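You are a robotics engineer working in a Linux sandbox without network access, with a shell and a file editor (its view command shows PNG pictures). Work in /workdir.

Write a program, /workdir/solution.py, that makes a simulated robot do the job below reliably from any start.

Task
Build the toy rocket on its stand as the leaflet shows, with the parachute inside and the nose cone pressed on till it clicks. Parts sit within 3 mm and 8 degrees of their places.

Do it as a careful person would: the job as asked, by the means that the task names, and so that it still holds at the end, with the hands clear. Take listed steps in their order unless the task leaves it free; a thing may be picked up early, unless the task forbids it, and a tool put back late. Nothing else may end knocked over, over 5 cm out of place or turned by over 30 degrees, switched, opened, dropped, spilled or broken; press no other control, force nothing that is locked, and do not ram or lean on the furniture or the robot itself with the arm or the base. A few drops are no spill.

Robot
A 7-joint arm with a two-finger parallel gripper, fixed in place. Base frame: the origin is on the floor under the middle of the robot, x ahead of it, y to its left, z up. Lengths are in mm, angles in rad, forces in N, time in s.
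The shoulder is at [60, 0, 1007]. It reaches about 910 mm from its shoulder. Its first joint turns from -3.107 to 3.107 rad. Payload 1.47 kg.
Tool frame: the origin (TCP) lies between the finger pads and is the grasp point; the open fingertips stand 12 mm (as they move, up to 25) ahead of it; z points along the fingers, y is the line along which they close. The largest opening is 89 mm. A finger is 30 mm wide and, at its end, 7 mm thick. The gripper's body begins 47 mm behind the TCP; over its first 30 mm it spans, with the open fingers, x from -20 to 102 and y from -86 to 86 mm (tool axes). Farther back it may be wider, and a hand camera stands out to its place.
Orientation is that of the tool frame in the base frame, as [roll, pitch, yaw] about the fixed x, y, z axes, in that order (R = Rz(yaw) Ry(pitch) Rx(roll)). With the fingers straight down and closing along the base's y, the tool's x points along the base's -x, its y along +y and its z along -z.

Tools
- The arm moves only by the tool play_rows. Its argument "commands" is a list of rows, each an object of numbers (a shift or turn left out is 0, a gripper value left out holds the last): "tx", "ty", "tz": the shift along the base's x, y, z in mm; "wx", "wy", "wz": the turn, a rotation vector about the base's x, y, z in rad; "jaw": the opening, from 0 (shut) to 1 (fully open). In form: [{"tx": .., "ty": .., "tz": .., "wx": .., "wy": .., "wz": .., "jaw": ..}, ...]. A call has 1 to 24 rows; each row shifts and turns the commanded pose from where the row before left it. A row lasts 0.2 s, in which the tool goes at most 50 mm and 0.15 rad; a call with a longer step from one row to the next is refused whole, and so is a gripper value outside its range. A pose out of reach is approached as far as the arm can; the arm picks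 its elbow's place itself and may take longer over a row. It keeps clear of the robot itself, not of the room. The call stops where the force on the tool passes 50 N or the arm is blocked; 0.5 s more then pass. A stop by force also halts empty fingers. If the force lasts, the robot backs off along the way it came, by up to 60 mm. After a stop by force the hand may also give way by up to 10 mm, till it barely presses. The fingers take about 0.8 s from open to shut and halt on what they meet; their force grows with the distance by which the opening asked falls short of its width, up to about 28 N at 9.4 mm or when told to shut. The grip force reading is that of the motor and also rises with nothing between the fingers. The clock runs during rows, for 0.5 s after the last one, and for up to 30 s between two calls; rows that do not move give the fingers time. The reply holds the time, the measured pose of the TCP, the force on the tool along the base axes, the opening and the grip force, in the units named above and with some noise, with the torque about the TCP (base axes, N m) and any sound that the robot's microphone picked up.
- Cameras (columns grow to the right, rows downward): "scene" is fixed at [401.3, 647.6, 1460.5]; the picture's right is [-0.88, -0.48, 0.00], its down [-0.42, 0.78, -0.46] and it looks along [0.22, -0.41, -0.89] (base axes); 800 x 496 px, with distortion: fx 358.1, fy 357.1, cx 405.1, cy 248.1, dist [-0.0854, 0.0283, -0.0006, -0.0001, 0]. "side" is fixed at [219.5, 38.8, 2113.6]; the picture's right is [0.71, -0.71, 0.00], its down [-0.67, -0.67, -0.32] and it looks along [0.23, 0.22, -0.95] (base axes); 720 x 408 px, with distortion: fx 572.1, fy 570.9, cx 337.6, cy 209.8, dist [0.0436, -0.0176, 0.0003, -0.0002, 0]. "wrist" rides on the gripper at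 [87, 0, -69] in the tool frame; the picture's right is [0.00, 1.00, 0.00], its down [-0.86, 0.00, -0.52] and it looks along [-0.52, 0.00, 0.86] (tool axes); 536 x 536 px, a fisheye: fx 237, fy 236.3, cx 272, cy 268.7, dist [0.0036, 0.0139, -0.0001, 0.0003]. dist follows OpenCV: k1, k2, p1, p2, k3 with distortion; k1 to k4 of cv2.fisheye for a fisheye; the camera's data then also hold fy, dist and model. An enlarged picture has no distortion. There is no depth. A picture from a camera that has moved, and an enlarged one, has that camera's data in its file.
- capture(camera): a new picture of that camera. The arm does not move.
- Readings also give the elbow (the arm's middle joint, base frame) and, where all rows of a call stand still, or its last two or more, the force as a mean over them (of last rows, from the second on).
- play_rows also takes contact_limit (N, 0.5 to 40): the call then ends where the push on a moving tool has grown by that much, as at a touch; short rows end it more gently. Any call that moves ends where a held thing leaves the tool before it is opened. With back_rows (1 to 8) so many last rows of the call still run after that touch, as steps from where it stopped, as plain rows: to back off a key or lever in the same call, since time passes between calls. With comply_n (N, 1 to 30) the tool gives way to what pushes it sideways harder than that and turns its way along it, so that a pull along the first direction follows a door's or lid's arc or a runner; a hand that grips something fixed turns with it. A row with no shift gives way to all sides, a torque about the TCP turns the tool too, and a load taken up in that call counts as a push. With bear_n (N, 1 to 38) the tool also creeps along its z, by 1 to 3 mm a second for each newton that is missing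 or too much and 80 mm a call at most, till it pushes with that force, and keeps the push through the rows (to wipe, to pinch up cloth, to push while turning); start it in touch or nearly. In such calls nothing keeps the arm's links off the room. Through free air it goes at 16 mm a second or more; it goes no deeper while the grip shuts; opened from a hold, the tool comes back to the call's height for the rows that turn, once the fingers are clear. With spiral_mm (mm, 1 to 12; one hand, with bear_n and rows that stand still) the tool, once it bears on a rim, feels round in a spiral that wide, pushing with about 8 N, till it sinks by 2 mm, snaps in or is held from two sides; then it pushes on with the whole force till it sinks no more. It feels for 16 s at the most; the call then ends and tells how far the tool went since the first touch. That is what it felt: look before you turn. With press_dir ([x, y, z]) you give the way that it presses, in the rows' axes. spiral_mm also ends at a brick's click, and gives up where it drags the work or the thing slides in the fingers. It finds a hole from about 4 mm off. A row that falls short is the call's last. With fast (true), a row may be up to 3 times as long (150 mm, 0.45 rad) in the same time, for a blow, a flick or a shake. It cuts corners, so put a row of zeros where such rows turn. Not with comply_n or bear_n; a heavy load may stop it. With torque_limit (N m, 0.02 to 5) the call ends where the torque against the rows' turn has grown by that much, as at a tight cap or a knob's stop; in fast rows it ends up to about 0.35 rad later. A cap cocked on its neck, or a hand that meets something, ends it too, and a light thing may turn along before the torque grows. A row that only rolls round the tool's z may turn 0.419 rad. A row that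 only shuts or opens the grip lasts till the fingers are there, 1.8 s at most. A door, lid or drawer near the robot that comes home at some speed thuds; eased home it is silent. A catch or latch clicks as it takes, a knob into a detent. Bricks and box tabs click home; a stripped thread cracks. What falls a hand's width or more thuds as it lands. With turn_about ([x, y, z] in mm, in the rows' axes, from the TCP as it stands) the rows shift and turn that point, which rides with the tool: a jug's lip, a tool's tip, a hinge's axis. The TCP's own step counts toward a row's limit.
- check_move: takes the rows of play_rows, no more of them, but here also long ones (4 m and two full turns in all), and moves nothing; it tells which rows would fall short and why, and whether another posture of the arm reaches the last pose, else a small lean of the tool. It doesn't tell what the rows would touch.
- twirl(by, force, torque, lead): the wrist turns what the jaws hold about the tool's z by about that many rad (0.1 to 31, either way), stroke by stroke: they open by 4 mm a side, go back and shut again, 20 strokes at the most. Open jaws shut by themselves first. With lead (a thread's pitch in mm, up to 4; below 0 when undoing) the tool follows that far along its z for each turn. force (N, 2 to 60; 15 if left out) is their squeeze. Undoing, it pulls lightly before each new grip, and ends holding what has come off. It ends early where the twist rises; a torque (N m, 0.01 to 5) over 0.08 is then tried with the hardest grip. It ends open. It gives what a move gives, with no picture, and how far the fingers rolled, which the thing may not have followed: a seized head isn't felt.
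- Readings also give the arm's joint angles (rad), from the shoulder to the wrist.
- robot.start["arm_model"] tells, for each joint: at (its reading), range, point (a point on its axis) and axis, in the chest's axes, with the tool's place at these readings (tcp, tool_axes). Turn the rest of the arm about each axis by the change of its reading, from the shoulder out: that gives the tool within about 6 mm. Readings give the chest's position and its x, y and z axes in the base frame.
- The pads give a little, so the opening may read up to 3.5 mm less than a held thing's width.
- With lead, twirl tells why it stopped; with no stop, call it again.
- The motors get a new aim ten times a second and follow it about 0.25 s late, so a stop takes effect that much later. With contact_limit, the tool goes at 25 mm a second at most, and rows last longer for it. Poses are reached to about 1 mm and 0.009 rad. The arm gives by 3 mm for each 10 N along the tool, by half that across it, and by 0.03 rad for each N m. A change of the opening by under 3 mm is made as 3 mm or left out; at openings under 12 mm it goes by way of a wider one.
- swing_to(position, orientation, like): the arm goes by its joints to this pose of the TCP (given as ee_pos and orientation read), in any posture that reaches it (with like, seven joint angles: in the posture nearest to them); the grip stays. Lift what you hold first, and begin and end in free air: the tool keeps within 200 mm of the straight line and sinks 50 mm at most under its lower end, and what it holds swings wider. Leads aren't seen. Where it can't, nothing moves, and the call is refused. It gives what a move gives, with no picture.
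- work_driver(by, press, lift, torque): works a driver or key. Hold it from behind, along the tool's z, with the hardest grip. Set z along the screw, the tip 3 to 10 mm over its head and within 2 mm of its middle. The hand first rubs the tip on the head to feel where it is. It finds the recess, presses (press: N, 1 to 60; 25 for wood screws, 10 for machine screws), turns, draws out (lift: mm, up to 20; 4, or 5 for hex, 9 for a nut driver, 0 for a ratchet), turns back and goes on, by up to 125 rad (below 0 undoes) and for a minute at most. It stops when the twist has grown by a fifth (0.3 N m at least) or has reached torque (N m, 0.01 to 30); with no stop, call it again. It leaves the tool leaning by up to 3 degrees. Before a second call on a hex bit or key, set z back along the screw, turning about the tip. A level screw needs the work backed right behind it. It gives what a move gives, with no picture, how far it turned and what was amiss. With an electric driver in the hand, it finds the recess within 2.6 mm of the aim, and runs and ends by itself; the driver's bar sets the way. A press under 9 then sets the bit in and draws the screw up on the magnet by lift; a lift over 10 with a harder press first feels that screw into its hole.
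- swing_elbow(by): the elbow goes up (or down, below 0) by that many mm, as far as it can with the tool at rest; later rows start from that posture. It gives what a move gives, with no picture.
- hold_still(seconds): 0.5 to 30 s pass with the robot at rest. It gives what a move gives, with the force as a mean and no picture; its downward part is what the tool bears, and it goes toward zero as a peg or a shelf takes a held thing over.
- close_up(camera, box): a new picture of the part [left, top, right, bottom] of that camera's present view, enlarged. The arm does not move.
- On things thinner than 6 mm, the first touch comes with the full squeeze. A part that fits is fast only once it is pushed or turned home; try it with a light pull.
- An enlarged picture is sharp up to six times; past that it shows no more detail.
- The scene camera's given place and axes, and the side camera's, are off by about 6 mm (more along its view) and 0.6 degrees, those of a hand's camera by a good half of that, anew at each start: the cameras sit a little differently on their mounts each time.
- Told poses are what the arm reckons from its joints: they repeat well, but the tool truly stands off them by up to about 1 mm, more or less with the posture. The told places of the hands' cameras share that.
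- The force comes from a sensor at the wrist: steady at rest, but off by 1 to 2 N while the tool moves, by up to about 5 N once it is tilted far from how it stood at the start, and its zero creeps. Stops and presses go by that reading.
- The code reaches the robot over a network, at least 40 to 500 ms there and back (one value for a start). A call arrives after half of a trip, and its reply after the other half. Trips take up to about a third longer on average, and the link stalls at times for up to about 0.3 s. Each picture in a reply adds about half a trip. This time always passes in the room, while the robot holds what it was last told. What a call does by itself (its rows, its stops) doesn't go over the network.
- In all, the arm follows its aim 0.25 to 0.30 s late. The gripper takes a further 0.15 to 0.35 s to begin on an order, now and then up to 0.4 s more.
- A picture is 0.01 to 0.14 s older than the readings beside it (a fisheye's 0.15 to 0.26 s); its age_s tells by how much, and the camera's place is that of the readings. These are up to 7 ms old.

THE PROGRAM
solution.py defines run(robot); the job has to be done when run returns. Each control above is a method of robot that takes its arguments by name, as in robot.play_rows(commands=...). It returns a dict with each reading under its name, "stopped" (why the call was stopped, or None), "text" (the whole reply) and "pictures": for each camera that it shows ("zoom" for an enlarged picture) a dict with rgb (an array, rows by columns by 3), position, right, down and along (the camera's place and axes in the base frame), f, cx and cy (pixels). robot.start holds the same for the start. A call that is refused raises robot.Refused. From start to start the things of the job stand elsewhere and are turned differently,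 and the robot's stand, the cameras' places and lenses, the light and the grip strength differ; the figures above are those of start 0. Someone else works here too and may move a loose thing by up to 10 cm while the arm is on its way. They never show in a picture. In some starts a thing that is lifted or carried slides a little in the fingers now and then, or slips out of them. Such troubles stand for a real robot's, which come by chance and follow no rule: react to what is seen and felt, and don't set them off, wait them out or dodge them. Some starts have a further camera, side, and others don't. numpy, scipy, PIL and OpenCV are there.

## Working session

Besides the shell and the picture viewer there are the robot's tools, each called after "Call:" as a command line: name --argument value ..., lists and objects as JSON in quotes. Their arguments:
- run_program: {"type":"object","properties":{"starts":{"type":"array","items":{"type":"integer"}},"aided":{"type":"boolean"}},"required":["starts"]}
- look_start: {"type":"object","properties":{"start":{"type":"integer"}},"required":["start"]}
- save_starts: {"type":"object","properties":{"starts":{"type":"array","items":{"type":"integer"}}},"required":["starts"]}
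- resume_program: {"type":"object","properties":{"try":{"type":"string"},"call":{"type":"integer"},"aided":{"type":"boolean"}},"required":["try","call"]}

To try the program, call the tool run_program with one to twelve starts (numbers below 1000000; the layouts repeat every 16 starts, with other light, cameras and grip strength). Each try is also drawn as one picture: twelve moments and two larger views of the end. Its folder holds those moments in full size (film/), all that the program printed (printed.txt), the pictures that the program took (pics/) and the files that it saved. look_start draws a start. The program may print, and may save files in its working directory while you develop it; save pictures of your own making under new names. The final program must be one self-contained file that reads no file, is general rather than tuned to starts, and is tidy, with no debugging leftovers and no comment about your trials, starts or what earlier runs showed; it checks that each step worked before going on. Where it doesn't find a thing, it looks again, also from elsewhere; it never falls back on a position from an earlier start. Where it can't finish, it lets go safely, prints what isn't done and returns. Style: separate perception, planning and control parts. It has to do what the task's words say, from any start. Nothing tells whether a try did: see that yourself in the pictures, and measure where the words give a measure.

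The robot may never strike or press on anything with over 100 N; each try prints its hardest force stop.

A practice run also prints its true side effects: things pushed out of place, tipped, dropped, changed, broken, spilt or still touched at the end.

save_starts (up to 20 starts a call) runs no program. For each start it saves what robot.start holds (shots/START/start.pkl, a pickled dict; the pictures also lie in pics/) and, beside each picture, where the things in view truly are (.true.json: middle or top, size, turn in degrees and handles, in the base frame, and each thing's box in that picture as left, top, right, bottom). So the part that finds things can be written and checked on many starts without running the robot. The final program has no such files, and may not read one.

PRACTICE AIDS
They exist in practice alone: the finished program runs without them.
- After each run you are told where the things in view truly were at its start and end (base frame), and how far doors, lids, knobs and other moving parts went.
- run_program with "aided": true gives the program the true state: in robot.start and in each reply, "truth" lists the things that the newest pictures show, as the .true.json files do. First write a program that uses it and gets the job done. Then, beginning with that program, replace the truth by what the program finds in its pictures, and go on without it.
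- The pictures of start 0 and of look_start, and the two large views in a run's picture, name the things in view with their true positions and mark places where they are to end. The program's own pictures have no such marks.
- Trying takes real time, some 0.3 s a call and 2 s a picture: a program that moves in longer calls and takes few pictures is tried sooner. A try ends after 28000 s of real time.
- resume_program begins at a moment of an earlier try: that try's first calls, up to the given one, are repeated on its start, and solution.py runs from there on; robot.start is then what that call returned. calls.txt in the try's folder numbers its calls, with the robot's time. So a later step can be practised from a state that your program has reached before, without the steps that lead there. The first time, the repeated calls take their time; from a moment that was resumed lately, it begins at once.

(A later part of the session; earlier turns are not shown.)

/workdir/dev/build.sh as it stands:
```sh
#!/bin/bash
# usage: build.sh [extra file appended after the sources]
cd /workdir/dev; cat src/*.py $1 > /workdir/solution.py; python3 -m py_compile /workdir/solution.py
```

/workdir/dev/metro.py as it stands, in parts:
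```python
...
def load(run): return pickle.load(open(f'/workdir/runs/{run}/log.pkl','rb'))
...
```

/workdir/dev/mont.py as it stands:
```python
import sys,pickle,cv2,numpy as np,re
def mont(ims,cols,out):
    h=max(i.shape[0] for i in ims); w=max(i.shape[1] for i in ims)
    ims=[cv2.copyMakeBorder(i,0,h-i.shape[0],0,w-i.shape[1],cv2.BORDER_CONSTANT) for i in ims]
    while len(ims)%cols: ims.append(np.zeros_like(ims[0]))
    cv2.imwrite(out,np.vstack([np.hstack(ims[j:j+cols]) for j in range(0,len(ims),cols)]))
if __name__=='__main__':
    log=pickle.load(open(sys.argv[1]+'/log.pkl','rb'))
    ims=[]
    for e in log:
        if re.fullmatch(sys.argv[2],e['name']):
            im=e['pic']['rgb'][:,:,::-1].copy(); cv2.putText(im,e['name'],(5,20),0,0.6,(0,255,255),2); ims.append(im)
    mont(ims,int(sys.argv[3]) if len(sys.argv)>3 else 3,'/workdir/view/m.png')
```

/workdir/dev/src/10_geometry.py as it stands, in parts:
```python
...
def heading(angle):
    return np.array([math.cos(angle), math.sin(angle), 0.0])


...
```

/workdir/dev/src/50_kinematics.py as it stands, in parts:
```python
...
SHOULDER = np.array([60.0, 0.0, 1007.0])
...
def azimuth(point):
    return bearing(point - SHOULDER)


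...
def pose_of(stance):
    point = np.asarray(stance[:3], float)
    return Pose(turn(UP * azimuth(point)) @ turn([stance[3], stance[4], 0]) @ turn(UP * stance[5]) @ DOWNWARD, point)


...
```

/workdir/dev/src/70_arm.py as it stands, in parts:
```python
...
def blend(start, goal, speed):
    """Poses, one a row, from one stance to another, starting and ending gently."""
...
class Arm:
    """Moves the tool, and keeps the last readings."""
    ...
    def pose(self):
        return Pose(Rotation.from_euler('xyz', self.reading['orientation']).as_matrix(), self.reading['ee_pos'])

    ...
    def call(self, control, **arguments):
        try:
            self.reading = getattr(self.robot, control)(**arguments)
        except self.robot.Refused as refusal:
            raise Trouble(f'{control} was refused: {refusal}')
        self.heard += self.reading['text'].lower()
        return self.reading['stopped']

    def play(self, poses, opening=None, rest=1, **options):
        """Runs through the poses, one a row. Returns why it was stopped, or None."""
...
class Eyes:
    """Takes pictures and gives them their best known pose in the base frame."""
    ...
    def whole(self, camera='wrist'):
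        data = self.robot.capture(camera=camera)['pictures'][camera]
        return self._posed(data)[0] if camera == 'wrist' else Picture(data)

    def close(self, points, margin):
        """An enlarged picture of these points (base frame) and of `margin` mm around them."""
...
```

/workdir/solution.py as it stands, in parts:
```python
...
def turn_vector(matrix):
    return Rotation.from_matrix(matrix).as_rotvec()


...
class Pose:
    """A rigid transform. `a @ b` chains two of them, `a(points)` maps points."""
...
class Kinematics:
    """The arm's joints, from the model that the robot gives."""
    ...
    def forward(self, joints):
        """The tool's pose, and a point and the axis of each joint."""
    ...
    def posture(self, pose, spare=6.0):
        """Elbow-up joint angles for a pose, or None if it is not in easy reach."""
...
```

View /workdir/view/m.png

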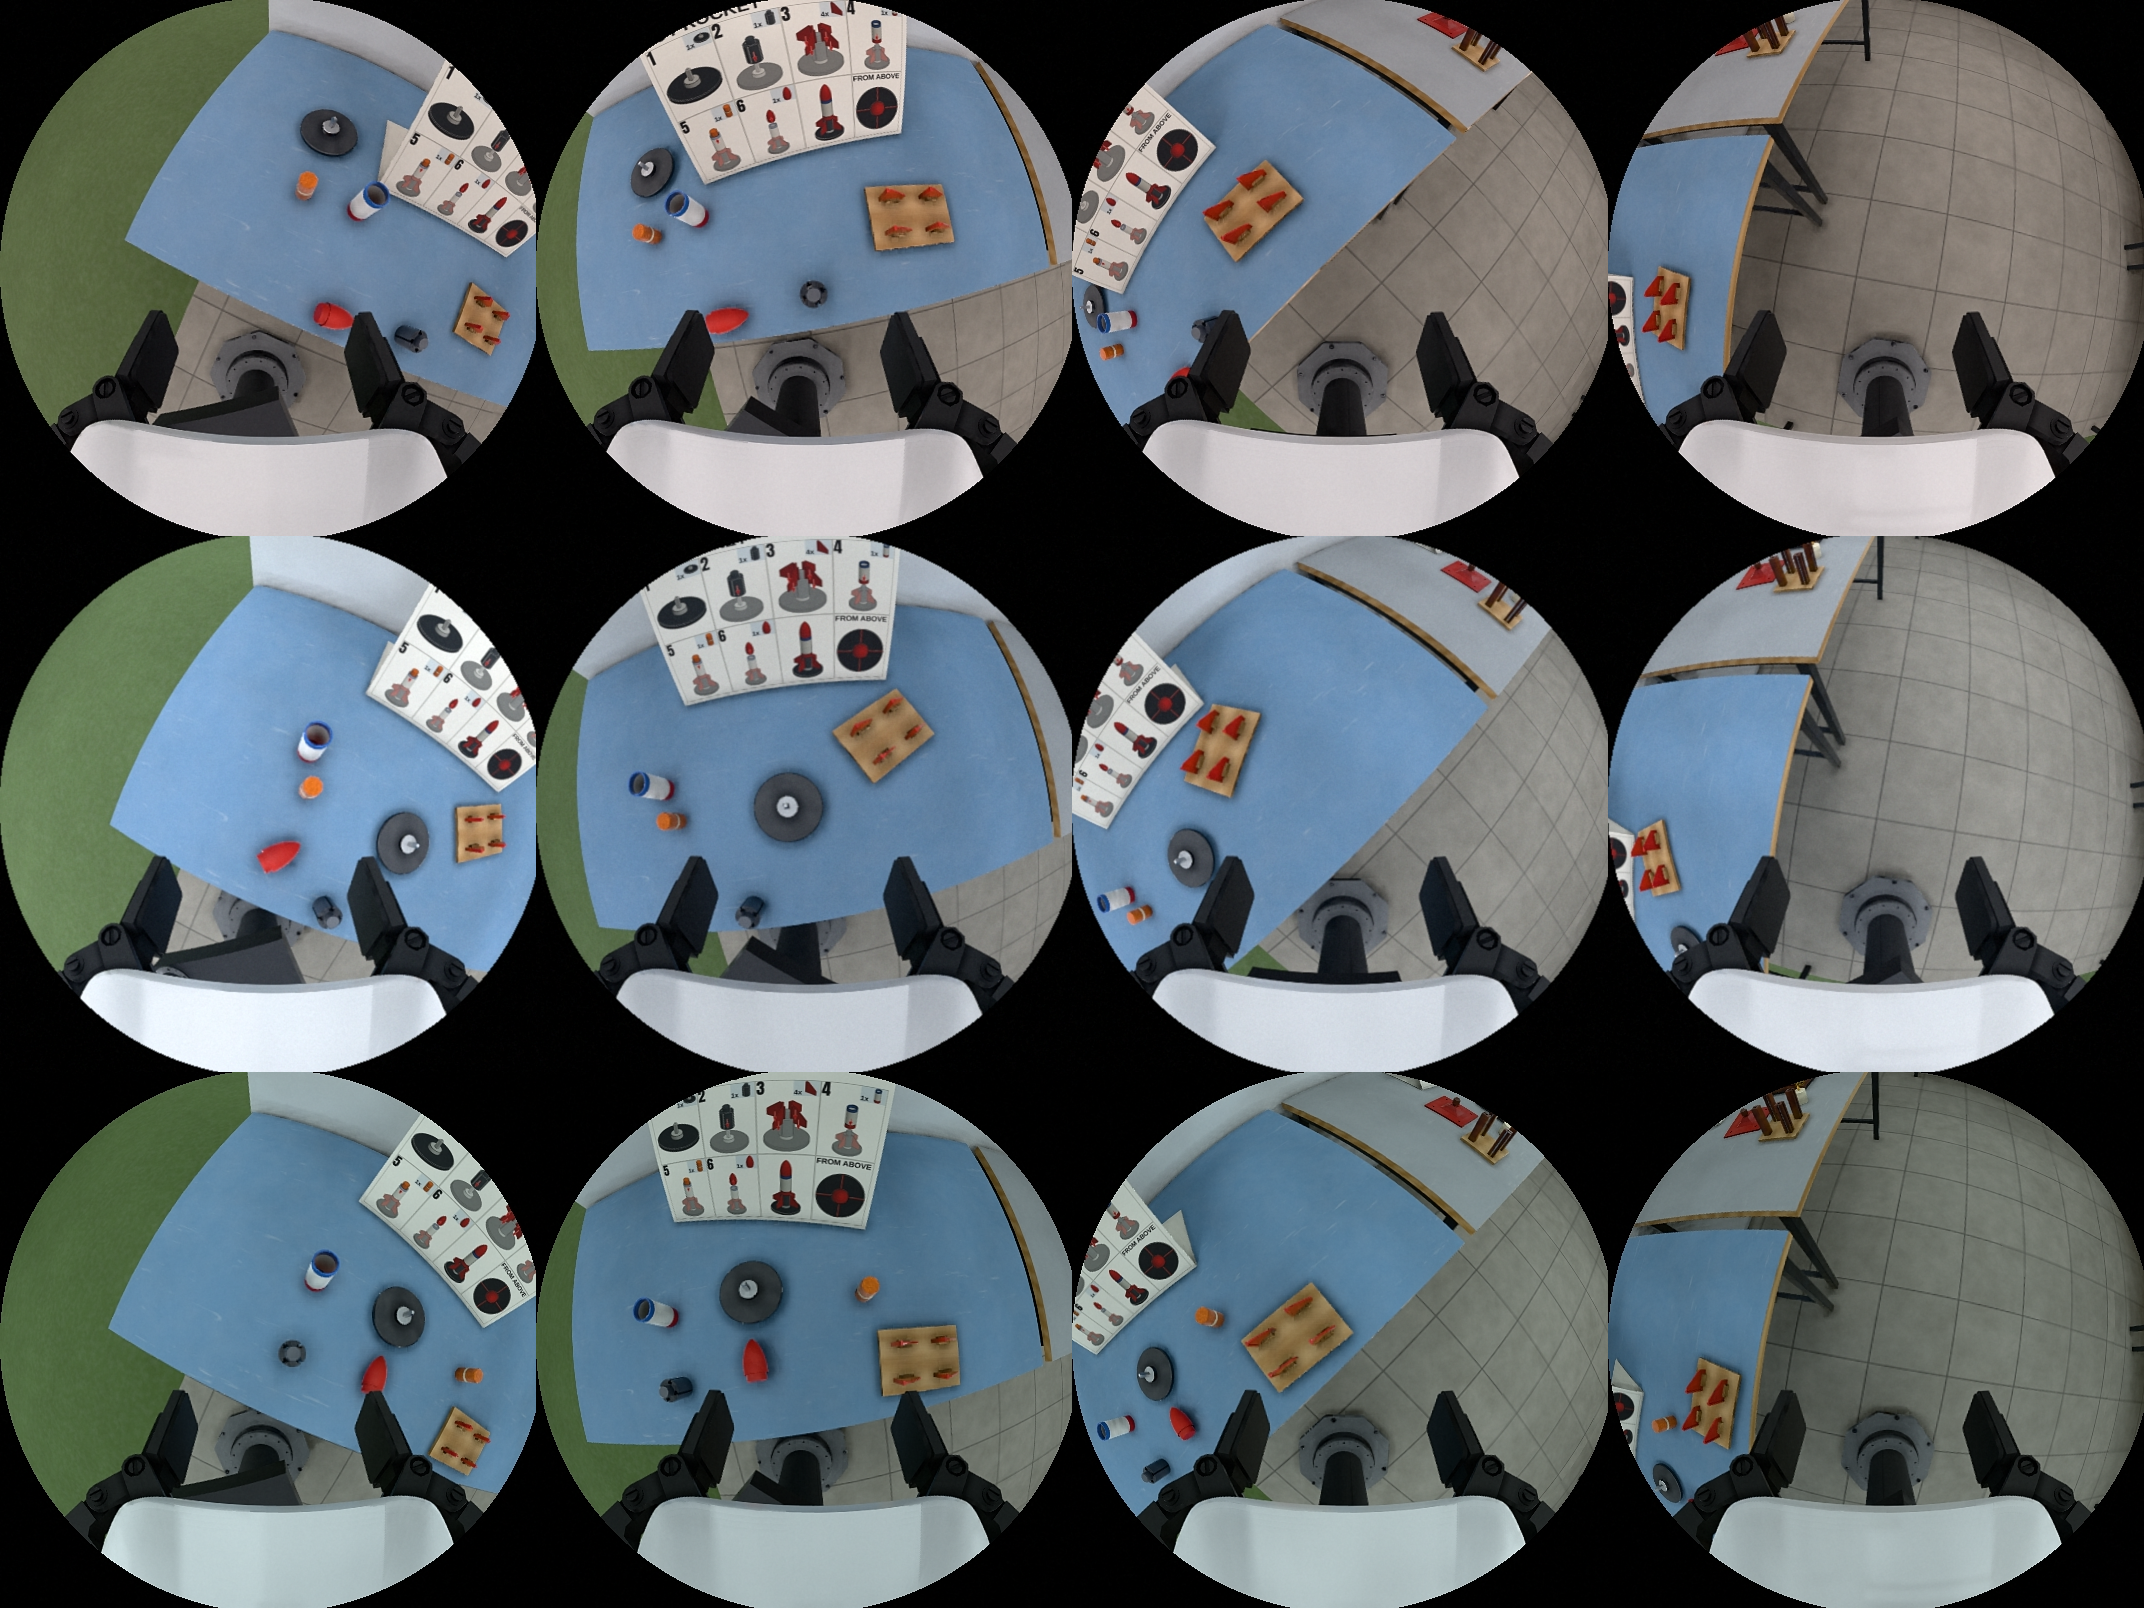

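```bash
cd /workdir; cat > dev/truth.py <<'E'
import json,glob,numpy as np
def truth(s):
    out={}
    for f in glob.glob(f'/workdir/shots/{s%16}/pics/*.true.json'):
        for t in json.load(open(f))['things']:
            out[(t['name'],tuple(t['centre'][:2]))]=t
    return list(out.values())
if __name__=='__main__':
    import pickle
    for s in range(16):
        st=pickle.load(open(f'/workdir/shots/{s}/start.pkl','rb'))
        T=truth(s); o=[]
        fins=[t for t in T if t['name']=='rocket fin']
        for t in T:
            if t['name']=='rocket fin': continue
            x,y=t['centre'][:2]
            o.append(f"{t['name'][:6] if t['name']!='rocket stand' else 'stand'}({np.hypot(x-60,y):.0f}@{np.degrees(np.arctan2(y,x-60)):.0f},y{t['yaw']:.0f})")
        c=np.mean([t['centre'][:2] for t in fins],0)
        print(s,' '.join(sorted(o)),f"fins{len(fins)}({np.hypot(c[0]-60,c[1]):.0f}@{np.degrees(np.arctan2(c[1],c[0]-60)):.0f},y{fins[0]['yaw']:.0f})", 'ee',st['ee_pos'],np.round(st['joint angles'],1), 'chest',st['chest position'])
E
python3 dev/truth.py
```

```text
0 body t(619@54,y139) nose c(417@53,y-97) rolled(629@64,y167) stand(775@61,y8) tail s(443@33,y-119) fins4(621@16,y-47) ee [122.7, 402.5, 989.0] [ 1.4 -0.2  0.   2.2  0.   1.2 -1.7] chest [-0.0, -0.1, 1007.0]
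1 body t(637@64,y151) fin ho(546@14,y-49) nose c(554@70,y-64) rolled(458@69,y74) stand(489@42,y-51) tail s(481@56,y64) fins4(547@14,y-49) ee [487.8, -22.5, 1078.6] [ 1.5 -0.7 -1.1  1.9 -0.6  1.6 -2.7] chest [-0.1, -0.1, 1007.0]
2 body t(592@63,y-157) nose c(406@67,y-51) rolled(519@63,y-3) stand(488@38,y43) tail s(318@52,y65) fins4(648@21,y-17) ee [276.8, 345.5, 1024.0] [ 1.  -0.2 -0.   2.1 -0.   1.3 -2.1] chest [-0.0, 0.0, 1007.1]
3 body t(609@63,y72) nose c(467@47,y-12) rolled(587@26,y-138) stand(591@46,y48) tail s(469@67,y-156) fins4(505@10,y-50) ee [240.5, 345.7, 981.8] [ 1.1 -0.3  0.   2.3  0.   1.1 -2.1] chest [0.0, 0.2, 1007.0]
4 body t(534@-18,y9) leafle(763@-9,y-90) nose c(551@-4,y84) rolled(466@3,y-4) stand(386@-30,y-71) tail s(305@-10,y-68) fins4(655@-49,y-56) ee [488.0, 69.4, 1018.4] [ 1.6 -0.6 -1.2  2.  -0.6  1.4 -2.5] chest [-0.1, 0.1, 1007.2]
5 body t(579@53,y100) fin ho(507@4,y-25) nose c(402@41,y131) rolled(653@23,y134) stand(530@39,y-142) tail s(685@62,y114) fins4(509@4,y-25) ee [436.6, 73.8, 1045.7] [ 1.5 -0.7 -1.   2.1 -0.6  1.5 -2.4] chest [0.1, 0.1, 1007.1]
6 body t(357@35,y96) fin ho(668@6,y-11) nose c(603@55,y-36) rolled(562@43,y97) stand(534@27,y148) tail s(419@12,y-137) fins4(669@6,y-11) ee [439.9, -151.7, 988.3] [-0.8 -0.2  0.4  2.2  0.1  1.2  2.7] chest [0.0, 0.2, 1007.0]
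7 body t(534@40,y5) fin ho(640@-3,y-44) nose c(681@30,y42) rolled(385@34,y-100) stand(552@17,y-86) tail s(484@1,y71) fins4(640@-3,y-44) ee [463.4, 95.5, 1017.1] [ 1.6 -0.6 -1.1  2.1 -0.6  1.4 -2.4] chest [-0.1, -0.1, 1006.9]
8 body t(621@37,y175) nose c(410@38,y-44) rolled(472@57,y-139) stand(634@21,y-50) tail s(505@13,y66) fins4(628@-3,y-65) ee [432.3, 176.6, 1054.9] [ 1.5 -0.4 -0.9  2.  -0.3  1.4 -2.4] chest [0.1, 0.0, 1006.8]
9 body t(529@56,y-126) nose c(578@39,y-85) rolled(702@52,y12) stand(584@23,y-166) tail s(450@56,y8) fins4(711@2,y-60) ee [392.1, 362.2, 1076.9] [ 0.8  0.   0.   1.7  0.   1.4 -2.3] chest [-0.0, -0.1, 1007.0]
10 body t(628@66,y-154) fin ho(693@27,y-62) nose c(657@39,y161) rolled(580@22,y100) stand(539@50,y-115) tail s(501@66,y-151) fins4(694@26,y-62) ee [454.2, 252.1, 980.1] [ 0.6 -0.   0.   2.   0.   1.1 -2.6] chest [-0.2, -0.2, 1007.0]
11 body t(558@35,y118) nose c(560@45,y172) rolled(318@52,y16) stand(415@31,y-36) tail s(469@55,y163) fins4(574@5,y-38) ee [253.7, 252.9, 983.0] [ 0.9 -0.5  0.   2.5  0.   1.2 -2.2] chest [-0.1, 0.2, 1007.0]
12 body t(399@27,y-30) fin ho(494@-35,y-82) nose c(354@-1,y-85) rolled(262@4,y-21) stand(485@-11,y4) tail s(374@40,y-15) fins4(495@-35,y-82) ee [392.2, -245.8, 1066.3] [-0.7 -0.2  0.   2.   0.   1.4  2.5] chest [-0.1, 0.0, 1006.9]
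13 body t(548@26,y-1) nose c(697@32,y-83) rolled(494@53,y-137) stand(601@45,y-36) tail s(499@14,y-52) fins4(692@7,y-7) ee [257.1, 287.4, 995.2] [ 1.  -0.4  0.   2.4  0.   1.2 -2.2] chest [0.0, -0.0, 1007.0]
14 body t(442@74,y-148) nose c(492@51,y-155) rolled(678@39,y168) stand(649@54,y-30) tail s(574@30,y172) fins4(657@18,y-53) ee [260.4, 364.0, 998.8] [ 1.1 -0.2 -0.   2.2  0.   1.2 -2.1] chest [-0.0, 0.1, 1007.1]
15 body t(534@64,y110) nose c(606@35,y-22) rolled(532@42,y-117) stand(470@20,y-123) tail s(390@45,y177) fins4(699@1,y-45) ee [333.2, 350.1, 998.0] [ 0.9 -0.1  0.   2.1  0.   1.2 -2.2] chest [0.1, 0.1, 1006.9]
```

```bash
cd /workdir; python3 - <<'E'
import sys; sys.path.insert(0,'dev')
from mont import mont
import pickle,cv2
ims=[]
for s in (0,1,6,9,13,15):
    ims.append(cv2.imread(f'shots/{s}/pics/000_scene.png'))
mont(ims,2,'view/m.png')
E
```

```text
(no output)
```

View /workdir/view/m.png

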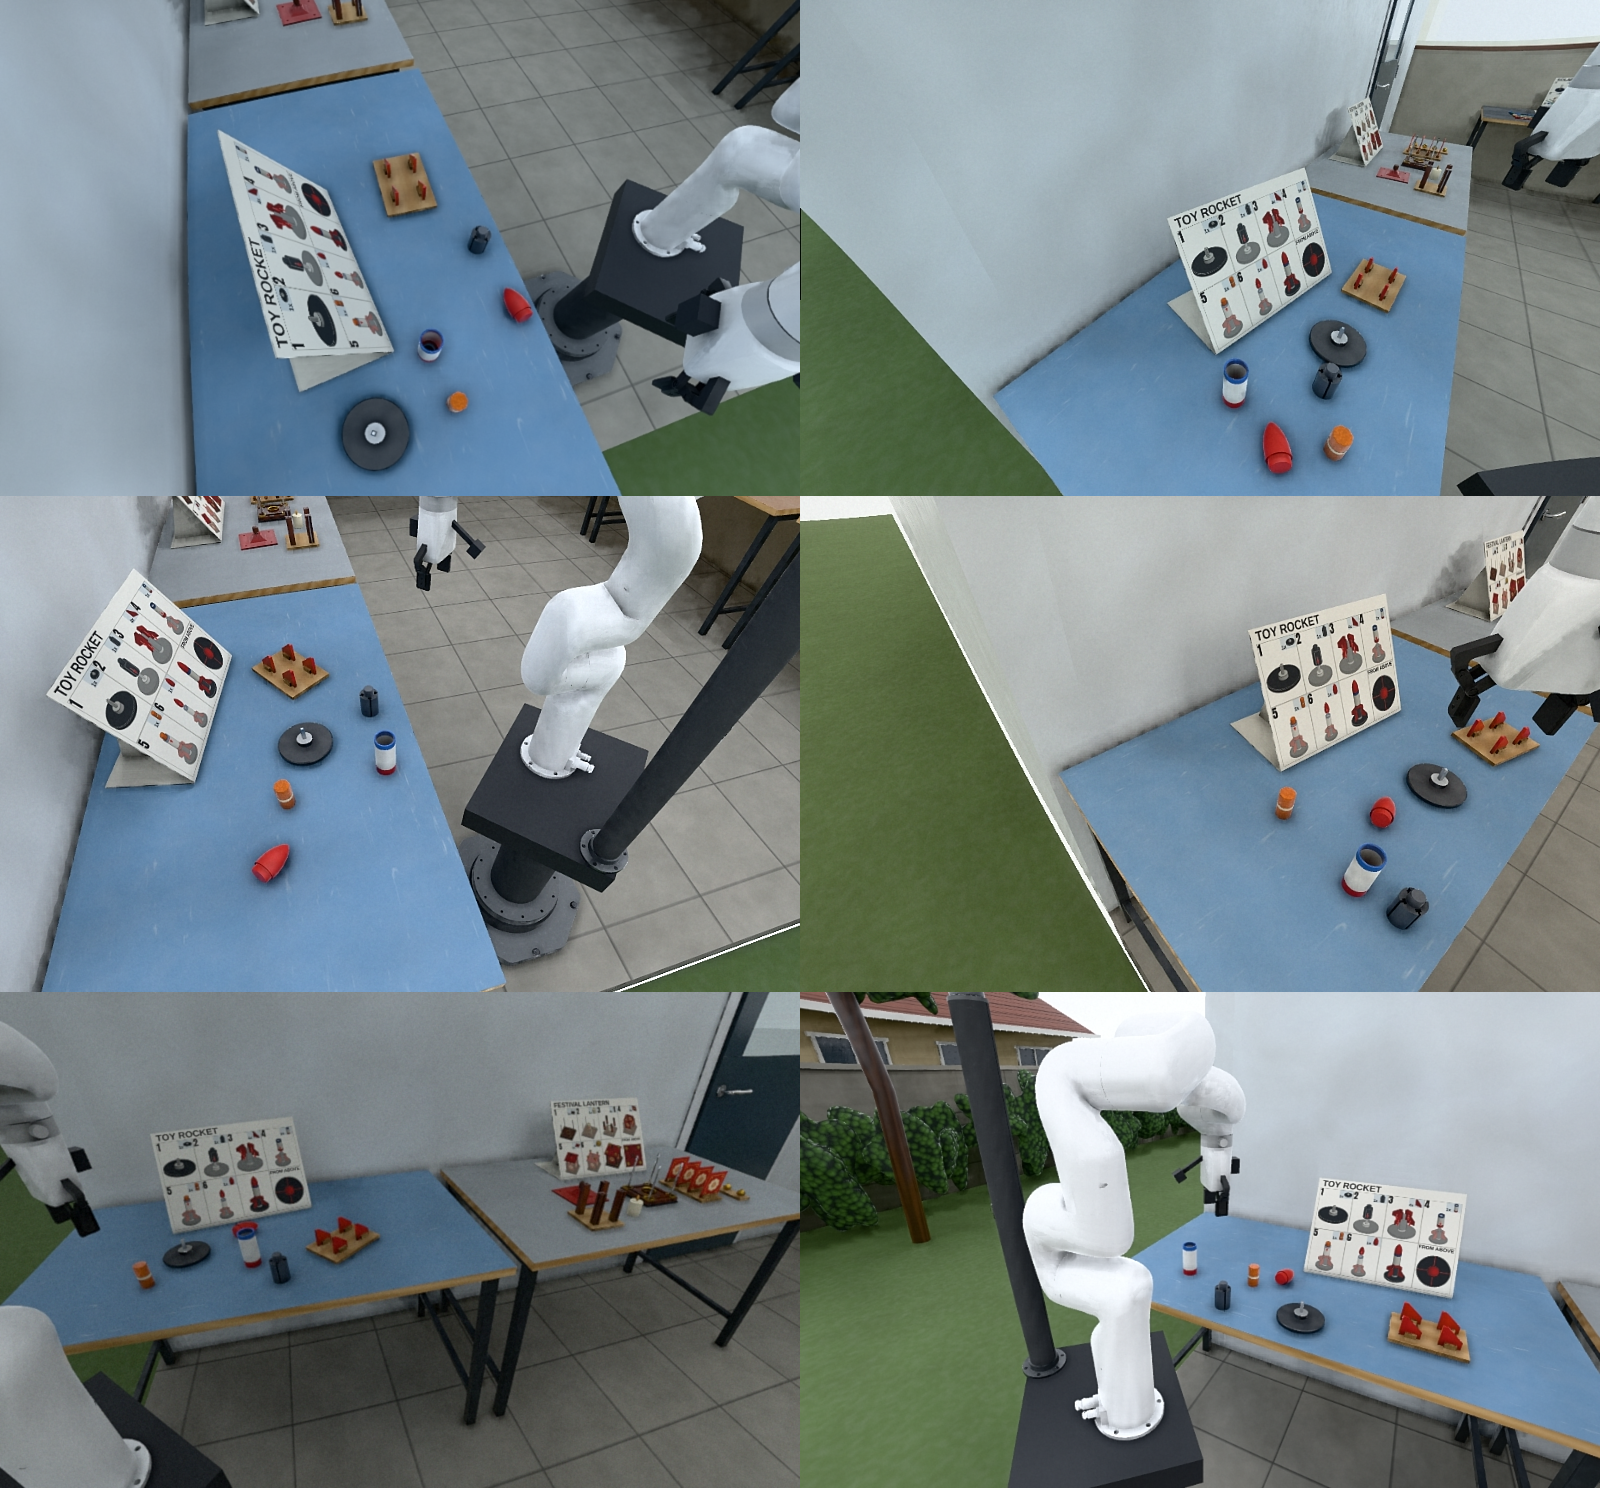

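```bash
cd /workdir; cat > dev/x_none.py <<'E'
E
bash dev/build.sh x_none.py; python3 - <<'E'
import sys,pickle,time; sys.path.insert(0,'/workdir')
from solution import *
st=pickle.load(open('shots/0/start.pkl','rb'))
print(st['arm_model']); print({k:v for k,v in st.items() if k not in('pictures','arm_model','text')})
K=Kinematics(st)
for s in (16,17,20):
  log=pickle.load(open(f'runs/008_start{s}/log.pkl','rb'))
  for e in log:
    if e['name'].startswith('wide'):
        P=Pose(Rotation.from_euler('xyz',e['ori']).as_matrix(),e['ee'])
        F=K.forward(e['q'])[0]
        t=time.time(); q=K.posture(P); t=time.time()-t
        print(np.round(F.p-P.p,1),np.round(turn_vector(F.R@P.R.T),3),e['q'],None if q is None else q.round(2),round(t,4))
E
```

```text
{'at': [1.38806, -0.22235, 0.02601, 2.21238, 0.00663, 1.15087, -1.73102], 'range': [[-3.05433, 3.05433], [-2.02458, 2.05949], [-3.05433, 3.05433], [-0.05236, 3.15905], [-3.05433, 3.05433], [-1.65806, 3.10669], [-3.05433, 3.05433]], 'point': [[60.0, 0.0, 0.0], [60.0, 0.0, 0.0], [48.3, -63.5, 285.8], [56.2, -13.0, 297.4], [110.6, 327.1, 228.7], [110.6, 327.1, 228.7], [122.7, 402.2, 131.8]], 'axis': [[0.0, 0.0, 1.0], [-0.9833, 0.1818, 0.0], [-0.0401, -0.2169, 0.9754], [-0.9876, 0.1567, -0.0057], [0.1454, 0.9018, -0.407], [-0.9872, 0.1593, 0.0003], [-0.0001, 0.0007, -1.0]], 'slides': [False, False, False, False, False, False, False], 'tcp': [122.6, 402.3, -18.0], 'tool_axes': [[-1.0, -0.0002, 0.0001], [-0.0002, 1.0, 0.0007], [-0.0001, 0.0007, -1.0]]}
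{'stopped': None, 't': 0.0, 'ee_pos': [122.7, 402.5, 989.0], 'orientation': [3.142, 0.0, 3.141], 'ft_force': [0.0, 0.0, 0.0], 'ft_torque': [0.0, 0.0, 0.0], 'width': 88.8, 'finger_force': 0.0, 'joint angles': [1.388, -0.222, 0.026, 2.213, 0.007, 1.15, -1.731], 'elbow': [56.2, -13.2, 1303.9], 'chest position': [-0.0, -0.1, 1007.0], 'chest axes': [[1.0, 0.0002, 0.0], [-0.0002, 1.0, 0.0], [0.0, 0.0, 1.0]]}
[ 0.4 -0.2  0.1] [-0.     0.001 -0.003] [ 1.121 -0.576  0.094  2.569  0.105  0.552 -0.08 ] [ 1.22 -0.57 -0.    2.57  0.    0.55 -0.01] 0.0028
[ 0.4 -0.6  0.1] [ 0.001  0.    -0.003] [ 0.684 -0.578 -0.072  2.571 -0.075  0.55   0.058] [ 0.61 -0.58 -0.    2.57  0.    0.55 -0.  ] 0.0023
[-0.1  0.7  0.2] [ 0.    -0.001  0.001] [ 0.229 -0.592 -0.216  2.569 -0.229  0.56   0.168] [-0.   -0.58 -0.    2.57  0.01  0.55 -0.01] 0.0022
[ 0.3 -0.2  0.1] [-0.002  0.     0.   ] [-0.209 -0.62  -0.372  2.559 -0.414  0.595  0.302] [-0.61 -0.58 -0.    2.57  0.    0.55 -0.  ] 0.0022
[-0.5 -0.3 -0.5] [ 0.001  0.001 -0.002] [ 1.887  0.691 -2.566  2.539  0.656  0.674 -0.476] [-0.61 -0.58  0.    2.58 -0.    0.54  0.01] 0.0026
[-0.  -0.1 -0.6] [0.001 0.002 0.   ] [ 1.929  1.075 -2.26   2.468  1.166  1.11  -0.82 ] [ 0.   -0.58  0.    2.57 -0.01  0.55  0.  ] 0.0022
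[ 0.3 -0.3  0.3] [-0.001 -0.001 -0.002] [ 2.054  1.623 -2.318  2.44   1.534  1.754 -0.935] [ 0.61 -0.58 -0.    2.57  0.    0.54  0.  ] 0.0022
[-0.4 -0.1 -0.6] [-0.001  0.001  0.002] [ 2.051  2.046 -2.637  2.477  1.841  2.367 -0.885] [ 1.13 -0.62  0.    2.59 -0.    0.57  0.01] 0.0022
[ 0.3 -0.2  0.4] [ 0.    -0.     0.001] [ 0.005 -0.679 -0.548  2.541 -0.63   0.66   0.466] [-0.61 -0.58  0.    2.58 -0.    0.54  0.01] 0.0026
[-0.2  0.4  0.6] [-0.     0.    -0.001] [ 0.45  -0.625 -0.41   2.55  -0.459  0.609  0.339] [ 0.   -0.58  0.    2.57 -0.    0.55 -0.  ] 0.0022
[ 0.1  0.1 -0.1] [-0.001 -0.    -0.001] [ 0.878 -0.592 -0.25   2.562 -0.271  0.571  0.204] [ 0.61 -0.58 -0.    2.57  0.    0.55 -0.  ] 0.0021
[ 0.4 -0.1  0.4] [ 0.001 -0.    -0.002] [ 1.311 -0.578 -0.084  2.567 -0.099  0.552  0.077] [ 1.22 -0.58  0.    2.57 -0.    0.55  0.01] 0.0021
```

```bash
cd /workdir; cat > dev/x_collect.py <<'E'


def run(robot):
    import pickle
    arm=Arm(robot); eyes=Eyes(robot,arm); log=[]; K=Kinematics(robot.start)
    def keep(name,pic): log.append(dict(name=name,pic=pic.data,ee=arm.reading['ee_pos'],ori=arm.reading['orientation'],width=arm.width,q=arm.joints))
    s=arm.stance
    up=s.copy(); up[2]=max(s[2],1060); arm.play(blend(s,up,45))
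    az0=azimuth(arm.pose.p)
    fan=[-35,0,35,70] if az0<0.3 else [70,35,0,-35]
    for i,a in enumerate(np.radians(fan)):
        goal=np.r_[(SHOULDER+430*heading(a))[:2],1050,0,-0.6,0]
        if i==0:
            P=pose_of(goal); t=arm.reading['t']; q=arm.joints
            r=arm.call('swing_to',position=P.p.tolist(),orientation=Rotation.from_matrix(P.R).as_euler('xyz').tolist(),like=K.posture(P).tolist())
            arm.aim=P
            print(r,round(arm.reading['t']-t,1),q,arm.joints,(arm.pose.p-P.p).round(1))
        else: arm.play(blend(arm.stance,goal,45),rest=2)
        keep(f'wide{i}',eyes.whole())
        if i in (1,):
            for g in (-1,1):
                keep(f'finger{i}_{g}',eyes.close(arm.pose(np.array([[15,g*52,10],[-15,g*44,10],[-15,g*44,-22],[8,g*58,-24]])),9)[0])
    pickle.dump(log,open('log.pkl','wb'))
E
bash dev/build.sh x_collect.py
```

```text
(no output)
```

Call:
run_program --starts '[17,24,25,26,27,28,29,30,31]'

```text
start 17: the program ran to its end; ended at 20 s after 11 calls; force stops 0; side effects: none; picture: runs/009_start17/film.png
truly, at the start (base frame, mm): rocket stand middle [426.0, 325.0, 768.0], turned -51.0 degrees; tail section middle [332.0, 397.0, 776.0], turned 64.0 degrees; rocket fin middle [538.0, 145.0, 778.0], turned -49.0 degrees; rocket fin middle [587.0, 187.0, 778.0], turned -49.0 degrees; rocket fin middle [594.0, 82.0, 778.0], turned -49.0 degrees; rocket fin middle [642.0, 124.0, 778.0], turned -49.0 degrees; body tube middle [342.0, 571.0, 787.0], turned 151.0 degrees; rolled parachute middle [226.0, 427.0, 771.0], turned 74.0 degrees; nose cone middle [245.0, 522.0, 759.0], turned -64.0 degrees; fin holder middle [589.0, 136.0, 752.0], turned -49.0 degrees
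truly, at the end (base frame, mm): rocket stand middle [426.0, 325.0, 768.0], turned -51.0 degrees; tail section middle [332.0, 397.0, 776.0], turned 64.0 degrees; rocket fin middle [538.0, 145.0, 778.0], turned -49.0 degrees; rocket fin middle [587.0, 187.0, 778.0], turned -49.0 degrees; rocket fin middle [594.0, 82.0, 778.0], turned -49.0 degrees; rocket fin middle [642.0, 124.0, 778.0], turned -49.0 degrees; body tube middle [342.0, 571.0, 787.0], turned 151.0 degrees; rolled parachute middle [226.0, 427.0, 771.0], turned 74.0 degrees; nose cone middle [245.0, 522.0, 759.0], turned -64.0 degrees
None 4.5 [ 1.428  1.018 -2.122  1.963  0.836  1.784  2.36 ] [-0.6   -0.578 -0.01   2.573 -0.01   0.548  0.005] [0.3 0.  0. ]

start 24: the program ran to its end; ended at 16 s after 11 calls; force stops 0; side effects: none; picture: runs/009_start24/film.png
truly, at the start (base frame, mm): rocket stand middle [653.0, 223.0, 768.0], turned -50.0 degrees; tail section middle [552.0, 112.0, 776.0], turned 66.0 degrees; rocket fin middle [641.0, -9.0, 778.0], turned -65.0 degrees; rocket fin middle [699.0, 18.0, 778.0], turned -65.0 degrees; rocket fin middle [676.0, -85.0, 778.0], turned -65.0 degrees; rocket fin middle [734.0, -58.0, 778.0], turned -65.0 degrees; body tube middle [553.0, 378.0, 787.0], turned 175.0 degrees; rolled parachute middle [315.0, 397.0, 771.0], turned -139.0 degrees; nose cone middle [383.0, 253.0, 759.0], turned -44.0 degrees; fin holder middle [687.0, -33.0, 752.0], turned -65.0 degrees
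truly, at the end (base frame, mm): rocket stand middle [653.0, 223.0, 768.0], turned -50.0 degrees; tail section middle [552.0, 112.0, 776.0], turned 66.0 degrees; rocket fin middle [641.0, -9.0, 778.0], turned -65.0 degrees; rocket fin middle [699.0, 18.0, 778.0], turned -65.0 degrees; rocket fin middle [676.0, -85.0, 778.0], turned -65.0 degrees; rocket fin middle [734.0, -58.0, 778.0], turned -65.0 degrees; body tube middle [553.0, 378.0, 787.0], turned 175.0 degrees; rolled parachute middle [315.0, 397.0, 771.0], turned -139.0 degrees; nose cone middle [383.0, 253.0, 759.0], turned -44.0 degrees
None 3.7 [ 1.599 -0.74  -1.035  1.998 -0.618  1.578 -2.44 ] [-0.59  -0.579 -0.021  2.576 -0.024  0.543  0.019] [-0.3 -0.1 -0.5]

start 25: the program ran to its end; ended at 16 s after 11 calls; force stops 0; side effects: none; picture: runs/009_start25/film.png
truly, at the start (base frame, mm): rocket stand middle [598.0, 228.0, 768.0], turned -166.0 degrees; tail section middle [311.0, 374.0, 776.0], turned 8.0 degrees; rocket fin middle [722.0, 44.0, 778.0], turned -60.0 degrees; rocket fin middle [777.0, 76.0, 778.0], turned -60.0 degrees; rocket fin middle [763.0, -29.0, 778.0], turned -60.0 degrees; rocket fin middle [819.0, 3.0, 778.0], turned -60.0 degrees; body tube middle [357.0, 438.0, 787.0], turned -126.0 degrees; rolled parachute middle [492.0, 553.0, 771.0], turned 12.0 degrees; nose cone middle [511.0, 361.0, 759.0], turned -85.0 degrees; leaflet middle [808.0, 452.0, 873.0], turned -51.0 degrees; fin holder middle [770.0, 25.0, 752.0], turned -60.0 degrees
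truly, at the end (base frame, mm): rocket stand middle [598.0, 228.0, 768.0], turned -166.0 degrees; tail section middle [311.0, 374.0, 776.0], turned 8.0 degrees; rocket fin middle [722.0, 44.0, 778.0], turned -60.0 degrees; rocket fin middle [777.0, 76.0, 778.0], turned -60.0 degrees; rocket fin middle [763.0, -29.0, 778.0], turned -60.0 degrees; rocket fin middle [819.0, 3.0, 778.0], turned -60.0 degrees; body tube middle [357.0, 438.0, 787.0], turned -126.0 degrees; rolled parachute middle [492.0, 553.0, 771.0], turned 12.0 degrees; nose cone middle [511.0, 361.0, 759.0], turned -85.0 degrees
None 3.9 [ 0.417  0.003  0.099  1.768  0.     1.37  -2.627] [ 1.199 -0.579  0.023  2.574  0.023  0.548 -0.012] [-0.6 -0.3 -0.1]

start 26: the program ran to its end; ended at 17 s after 11 calls; force stops 0; side effects: none; picture: runs/009_start26/film.png
truly, at the start (base frame, mm): rocket stand middle [405.0, 414.0, 768.0], turned -115.0 degrees; tail section middle [261.0, 459.0, 776.0], turned -151.0 degrees; rocket fin middle [633.0, 332.0, 778.0], turned -62.0 degrees; rocket fin middle [690.0, 361.0, 778.0], turned -62.0 degrees; rocket fin middle [672.0, 257.0, 778.0], turned -62.0 degrees; rocket fin middle [728.0, 287.0, 778.0], turned -62.0 degrees; body tube middle [317.0, 573.0, 787.0], turned -154.0 degrees; rolled parachute middle [599.0, 215.0, 771.0], turned 100.0 degrees; nose cone middle [569.0, 415.0, 759.0], turned 161.0 degrees
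truly, at the end (base frame, mm): rocket stand middle [405.0, 414.0, 768.0], turned -115.0 degrees; tail section middle [261.0, 459.0, 776.0], turned -151.0 degrees; rocket fin middle [633.0, 332.0, 778.0], turned -62.0 degrees; rocket fin middle [690.0, 361.0, 778.0], turned -62.0 degrees; rocket fin middle [672.0, 257.0, 778.0], turned -62.0 degrees; rocket fin middle [728.0, 287.0, 778.0], turned -62.0 degrees; body tube middle [317.0, 573.0, 787.0], turned -154.0 degrees; rolled parachute middle [599.0, 215.0, 771.0], turned 100.0 degrees; nose cone middle [569.0, 415.0, 759.0], turned 161.0 degrees
None 3.2 [ 1.222 -0.215  0.024  2.     0.005  1.354 -1.897] [ 1.203 -0.581  0.017  2.576  0.019  0.543 -0.01 ] [ 0.  -0.1  0.3]

start 27: the program ran to its end; ended at 19 s after 11 calls; force stops 0; side effects: none; picture: runs/009_start27/film.png
truly, at the start (base frame, mm): rocket stand middle [416.0, 213.0, 768.0], turned -36.0 degrees; tail section middle [328.0, 385.0, 776.0], turned 163.0 degrees; rocket fin middle [579.0, 47.0, 778.0], turned -38.0 degrees; rocket fin middle [618.0, 98.0, 778.0], turned -38.0 degrees; rocket fin middle [646.0, -4.0, 778.0], turned -38.0 degrees; rocket fin middle [685.0, 46.0, 778.0], turned -38.0 degrees; body tube middle [516.0, 322.0, 787.0], turned 118.0 degrees; rolled parachute middle [256.0, 250.0, 771.0], turned 16.0 degrees; nose cone middle [457.0, 395.0, 759.0], turned 172.0 degrees; fin holder middle [631.0, 47.0, 752.0], turned -38.0 degrees; leaflet middle [722.0, 465.0, 873.0], turned -43.0 degrees
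truly, at the end (base frame, mm): rocket stand middle [416.0, 213.0, 768.0], turned -36.0 degrees; tail section middle [328.0, 385.0, 776.0], turned 163.0 degrees; rocket fin middle [579.0, 47.0, 778.0], turned -38.0 degrees; rocket fin middle [618.0, 98.0, 778.0], turned -38.0 degrees; rocket fin middle [646.0, -4.0, 778.0], turned -38.0 degrees; rocket fin middle [685.0, 46.0, 778.0], turned -38.0 degrees; body tube middle [516.0, 322.0, 787.0], turned 118.0 degrees; rolled parachute middle [256.0, 250.0, 771.0], turned 16.0 degrees; nose cone middle [457.0, 395.0, 759.0], turned 172.0 degrees
None 3.9 [ 1.644 -0.508 -1.042  1.97  -0.436  1.457 -2.426] [ 1.213e+00 -5.780e-01  9.000e-03  2.571e+00  7.000e-03  5.480e-01
 -2.000e-03] [ 0.5 -0.1  0.3]

start 28: the program ran to its end; ended at 14 s after 11 calls; force stops 0; side effects: none; picture: runs/009_start28/film.png
truly, at the start (base frame, mm): rocket stand middle [536.0, -94.0, 768.0], turned 4.0 degrees; tail section middle [346.0, 241.0, 776.0], turned -15.0 degrees; rocket fin middle [427.0, -248.0, 778.0], turned -82.0 degrees; rocket fin middle [490.0, -240.0, 778.0], turned -82.0 degrees; rocket fin middle [438.0, -332.0, 778.0], turned -82.0 degrees; rocket fin middle [502.0, -323.0, 778.0], turned -82.0 degrees; body tube middle [415.0, 182.0, 787.0], turned -30.0 degrees; rolled parachute middle [321.0, 17.0, 771.0], turned -21.0 degrees; nose cone middle [414.0, -5.0, 759.0], turned -85.0 degrees; fin holder middle [464.0, -284.0, 752.0], turned -82.0 degrees; leaflet middle [780.0, -208.0, 873.0], turned -81.0 degrees
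truly, at the end (base frame, mm): rocket stand middle [536.0, -94.0, 768.0], turned 4.0 degrees; tail section middle [346.0, 241.0, 776.0], turned -15.0 degrees; rocket fin middle [427.0, -248.0, 778.0], turned -82.0 degrees; rocket fin middle [490.0, -240.0, 778.0], turned -82.0 degrees; rocket fin middle [438.0, -332.0, 778.0], turned -82.0 degrees; rocket fin middle [502.0, -323.0, 778.0], turned -82.0 degrees; body tube middle [415.0, 182.0, 787.0], turned -30.0 degrees; rolled parachute middle [321.0, 17.0, 771.0], turned -21.0 degrees; nose cone middle [414.0, -5.0, 759.0], turned -85.0 degrees
None 3.8 [-5.270e-01 -5.400e-02 -9.000e-03  1.834e+00 -2.000e-03  1.360e+00
  2.608e+00] [-0.602 -0.579 -0.007  2.574 -0.012  0.548  0.007] [-0.   0.4 -0.2]

start 29: the program ran to its end; ended at 16 s after 11 calls; force stops 0; side effects: none; picture: runs/009_start29/film.png
truly, at the start (base frame, mm): rocket stand middle [488.0, 422.0, 768.0], turned -36.0 degrees; tail section middle [543.0, 124.0, 776.0], turned -52.0 degrees; rocket fin middle [700.0, 63.0, 778.0], turned -7.0 degrees; rocket fin middle [708.0, 126.0, 778.0], turned -7.0 degrees; rocket fin middle [783.0, 52.0, 778.0], turned -7.0 degrees; rocket fin middle [792.0, 115.0, 778.0], turned -7.0 degrees; body tube middle [554.0, 237.0, 787.0], turned -1.0 degrees; rolled parachute middle [359.0, 393.0, 771.0], turned -137.0 degrees; nose cone middle [651.0, 369.0, 760.0], turned -83.0 degrees; fin holder middle [745.0, 89.0, 752.0], turned -7.0 degrees
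truly, at the end (base frame, mm): rocket stand middle [488.0, 422.0, 768.0], turned -36.0 degrees; tail section middle [543.0, 124.0, 776.0], turned -52.0 degrees; rocket fin middle [700.0, 63.0, 778.0], turned -7.0 degrees; rocket fin middle [708.0, 126.0, 778.0], turned -7.0 degrees; rocket fin middle [783.0, 52.0, 778.0], turned -7.0 degrees; rocket fin middle [792.0, 115.0, 778.0], turned -7.0 degrees; body tube middle [554.0, 237.0, 787.0], turned -1.0 degrees; rolled parachute middle [359.0, 393.0, 771.0], turned -137.0 degrees; nose cone middle [651.0, 369.0, 760.0], turned -83.0 degrees
None 3.7 [ 1.395 -0.85  -0.911  2.105 -0.641  1.63  -2.498] [-0.604 -0.578 -0.007  2.571 -0.01   0.548  0.01 ] [ 0.4 -0.1  0.2]

start 30: the program ran to its end; ended at 14 s after 11 calls; force stops 0; side effects: none; picture: runs/009_start30/film.png
truly, at the start (base frame, mm): rocket stand middle [438.0, 526.0, 768.0], turned -30.0 degrees; tail section middle [556.0, 288.0, 776.0], turned 172.0 degrees; rocket fin middle [636.0, 214.0, 778.0], turned -53.0 degrees; rocket fin middle [687.0, 252.0, 778.0], turned -53.0 degrees; rocket fin middle [686.0, 147.0, 778.0], turned -53.0 degrees; rocket fin middle [737.0, 185.0, 778.0], turned -53.0 degrees; body tube middle [184.0, 424.0, 787.0], turned -148.0 degrees; rolled parachute middle [590.0, 422.0, 771.0], turned 168.0 degrees; nose cone middle [369.0, 383.0, 759.0], turned -155.0 degrees
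truly, at the end (base frame, mm): rocket stand middle [438.0, 526.0, 768.0], turned -30.0 degrees; tail section middle [556.0, 288.0, 776.0], turned 172.0 degrees; rocket fin middle [636.0, 214.0, 778.0], turned -53.0 degrees; rocket fin middle [687.0, 252.0, 778.0], turned -53.0 degrees; rocket fin middle [686.0, 147.0, 778.0], turned -53.0 degrees; rocket fin middle [737.0, 185.0, 778.0], turned -53.0 degrees; body tube middle [184.0, 424.0, 787.0], turned -148.0 degrees; rolled parachute middle [590.0, 422.0, 771.0], turned 168.0 degrees; nose cone middle [369.0, 383.0, 759.0], turned -155.0 degrees
None 3.6 [ 0.782  0.038  0.024  1.712  0.     1.391 -2.335] [ 1.199 -0.578  0.021  2.571  0.026  0.552 -0.023] [-0.4  0.  -0.1]

start 31: the program ran to its end; ended at 16 s after 11 calls; force stops 0; side effects: none; picture: runs/009_start31/film.png
truly, at the start (base frame, mm): rocket stand middle [501.0, 162.0, 768.0], turned -123.0 degrees; tail section middle [334.0, 277.0, 776.0], turned 177.0 degrees; rocket fin middle [707.0, 15.0, 778.0], turned -45.0 degrees; rocket fin middle [752.0, 60.0, 778.0], turned -45.0 degrees; rocket fin middle [766.0, -44.0, 778.0], turned -45.0 degrees; rocket fin middle [811.0, 1.0, 778.0], turned -45.0 degrees; body tube middle [297.0, 478.0, 787.0], turned 110.0 degrees; rolled parachute middle [455.0, 356.0, 771.0], turned -117.0 degrees; nose cone middle [557.0, 347.0, 760.0], turned -22.0 degrees
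truly, at the end (base frame, mm): rocket stand middle [501.0, 162.0, 768.0], turned -123.0 degrees; tail section middle [334.0, 277.0, 776.0], turned 177.0 degrees; rocket fin middle [707.0, 15.0, 778.0], turned -45.0 degrees; rocket fin middle [752.0, 60.0, 778.0], turned -45.0 degrees; rocket fin middle [766.0, -44.0, 778.0], turned -45.0 degrees; rocket fin middle [811.0, 1.0, 778.0], turned -45.0 degrees; body tube middle [297.0, 478.0, 787.0], turned 110.0 degrees; rolled parachute middle [455.0, 356.0, 771.0], turned -117.0 degrees; nose cone middle [557.0, 347.0, 760.0], turned -22.0 degrees
None 4.1 [-0.469 -0.035  0.009  1.787  0.     1.389  2.681] [-0.595 -0.578 -0.014  2.571 -0.017  0.55   0.016] [-0.   0.3  0.2]
```

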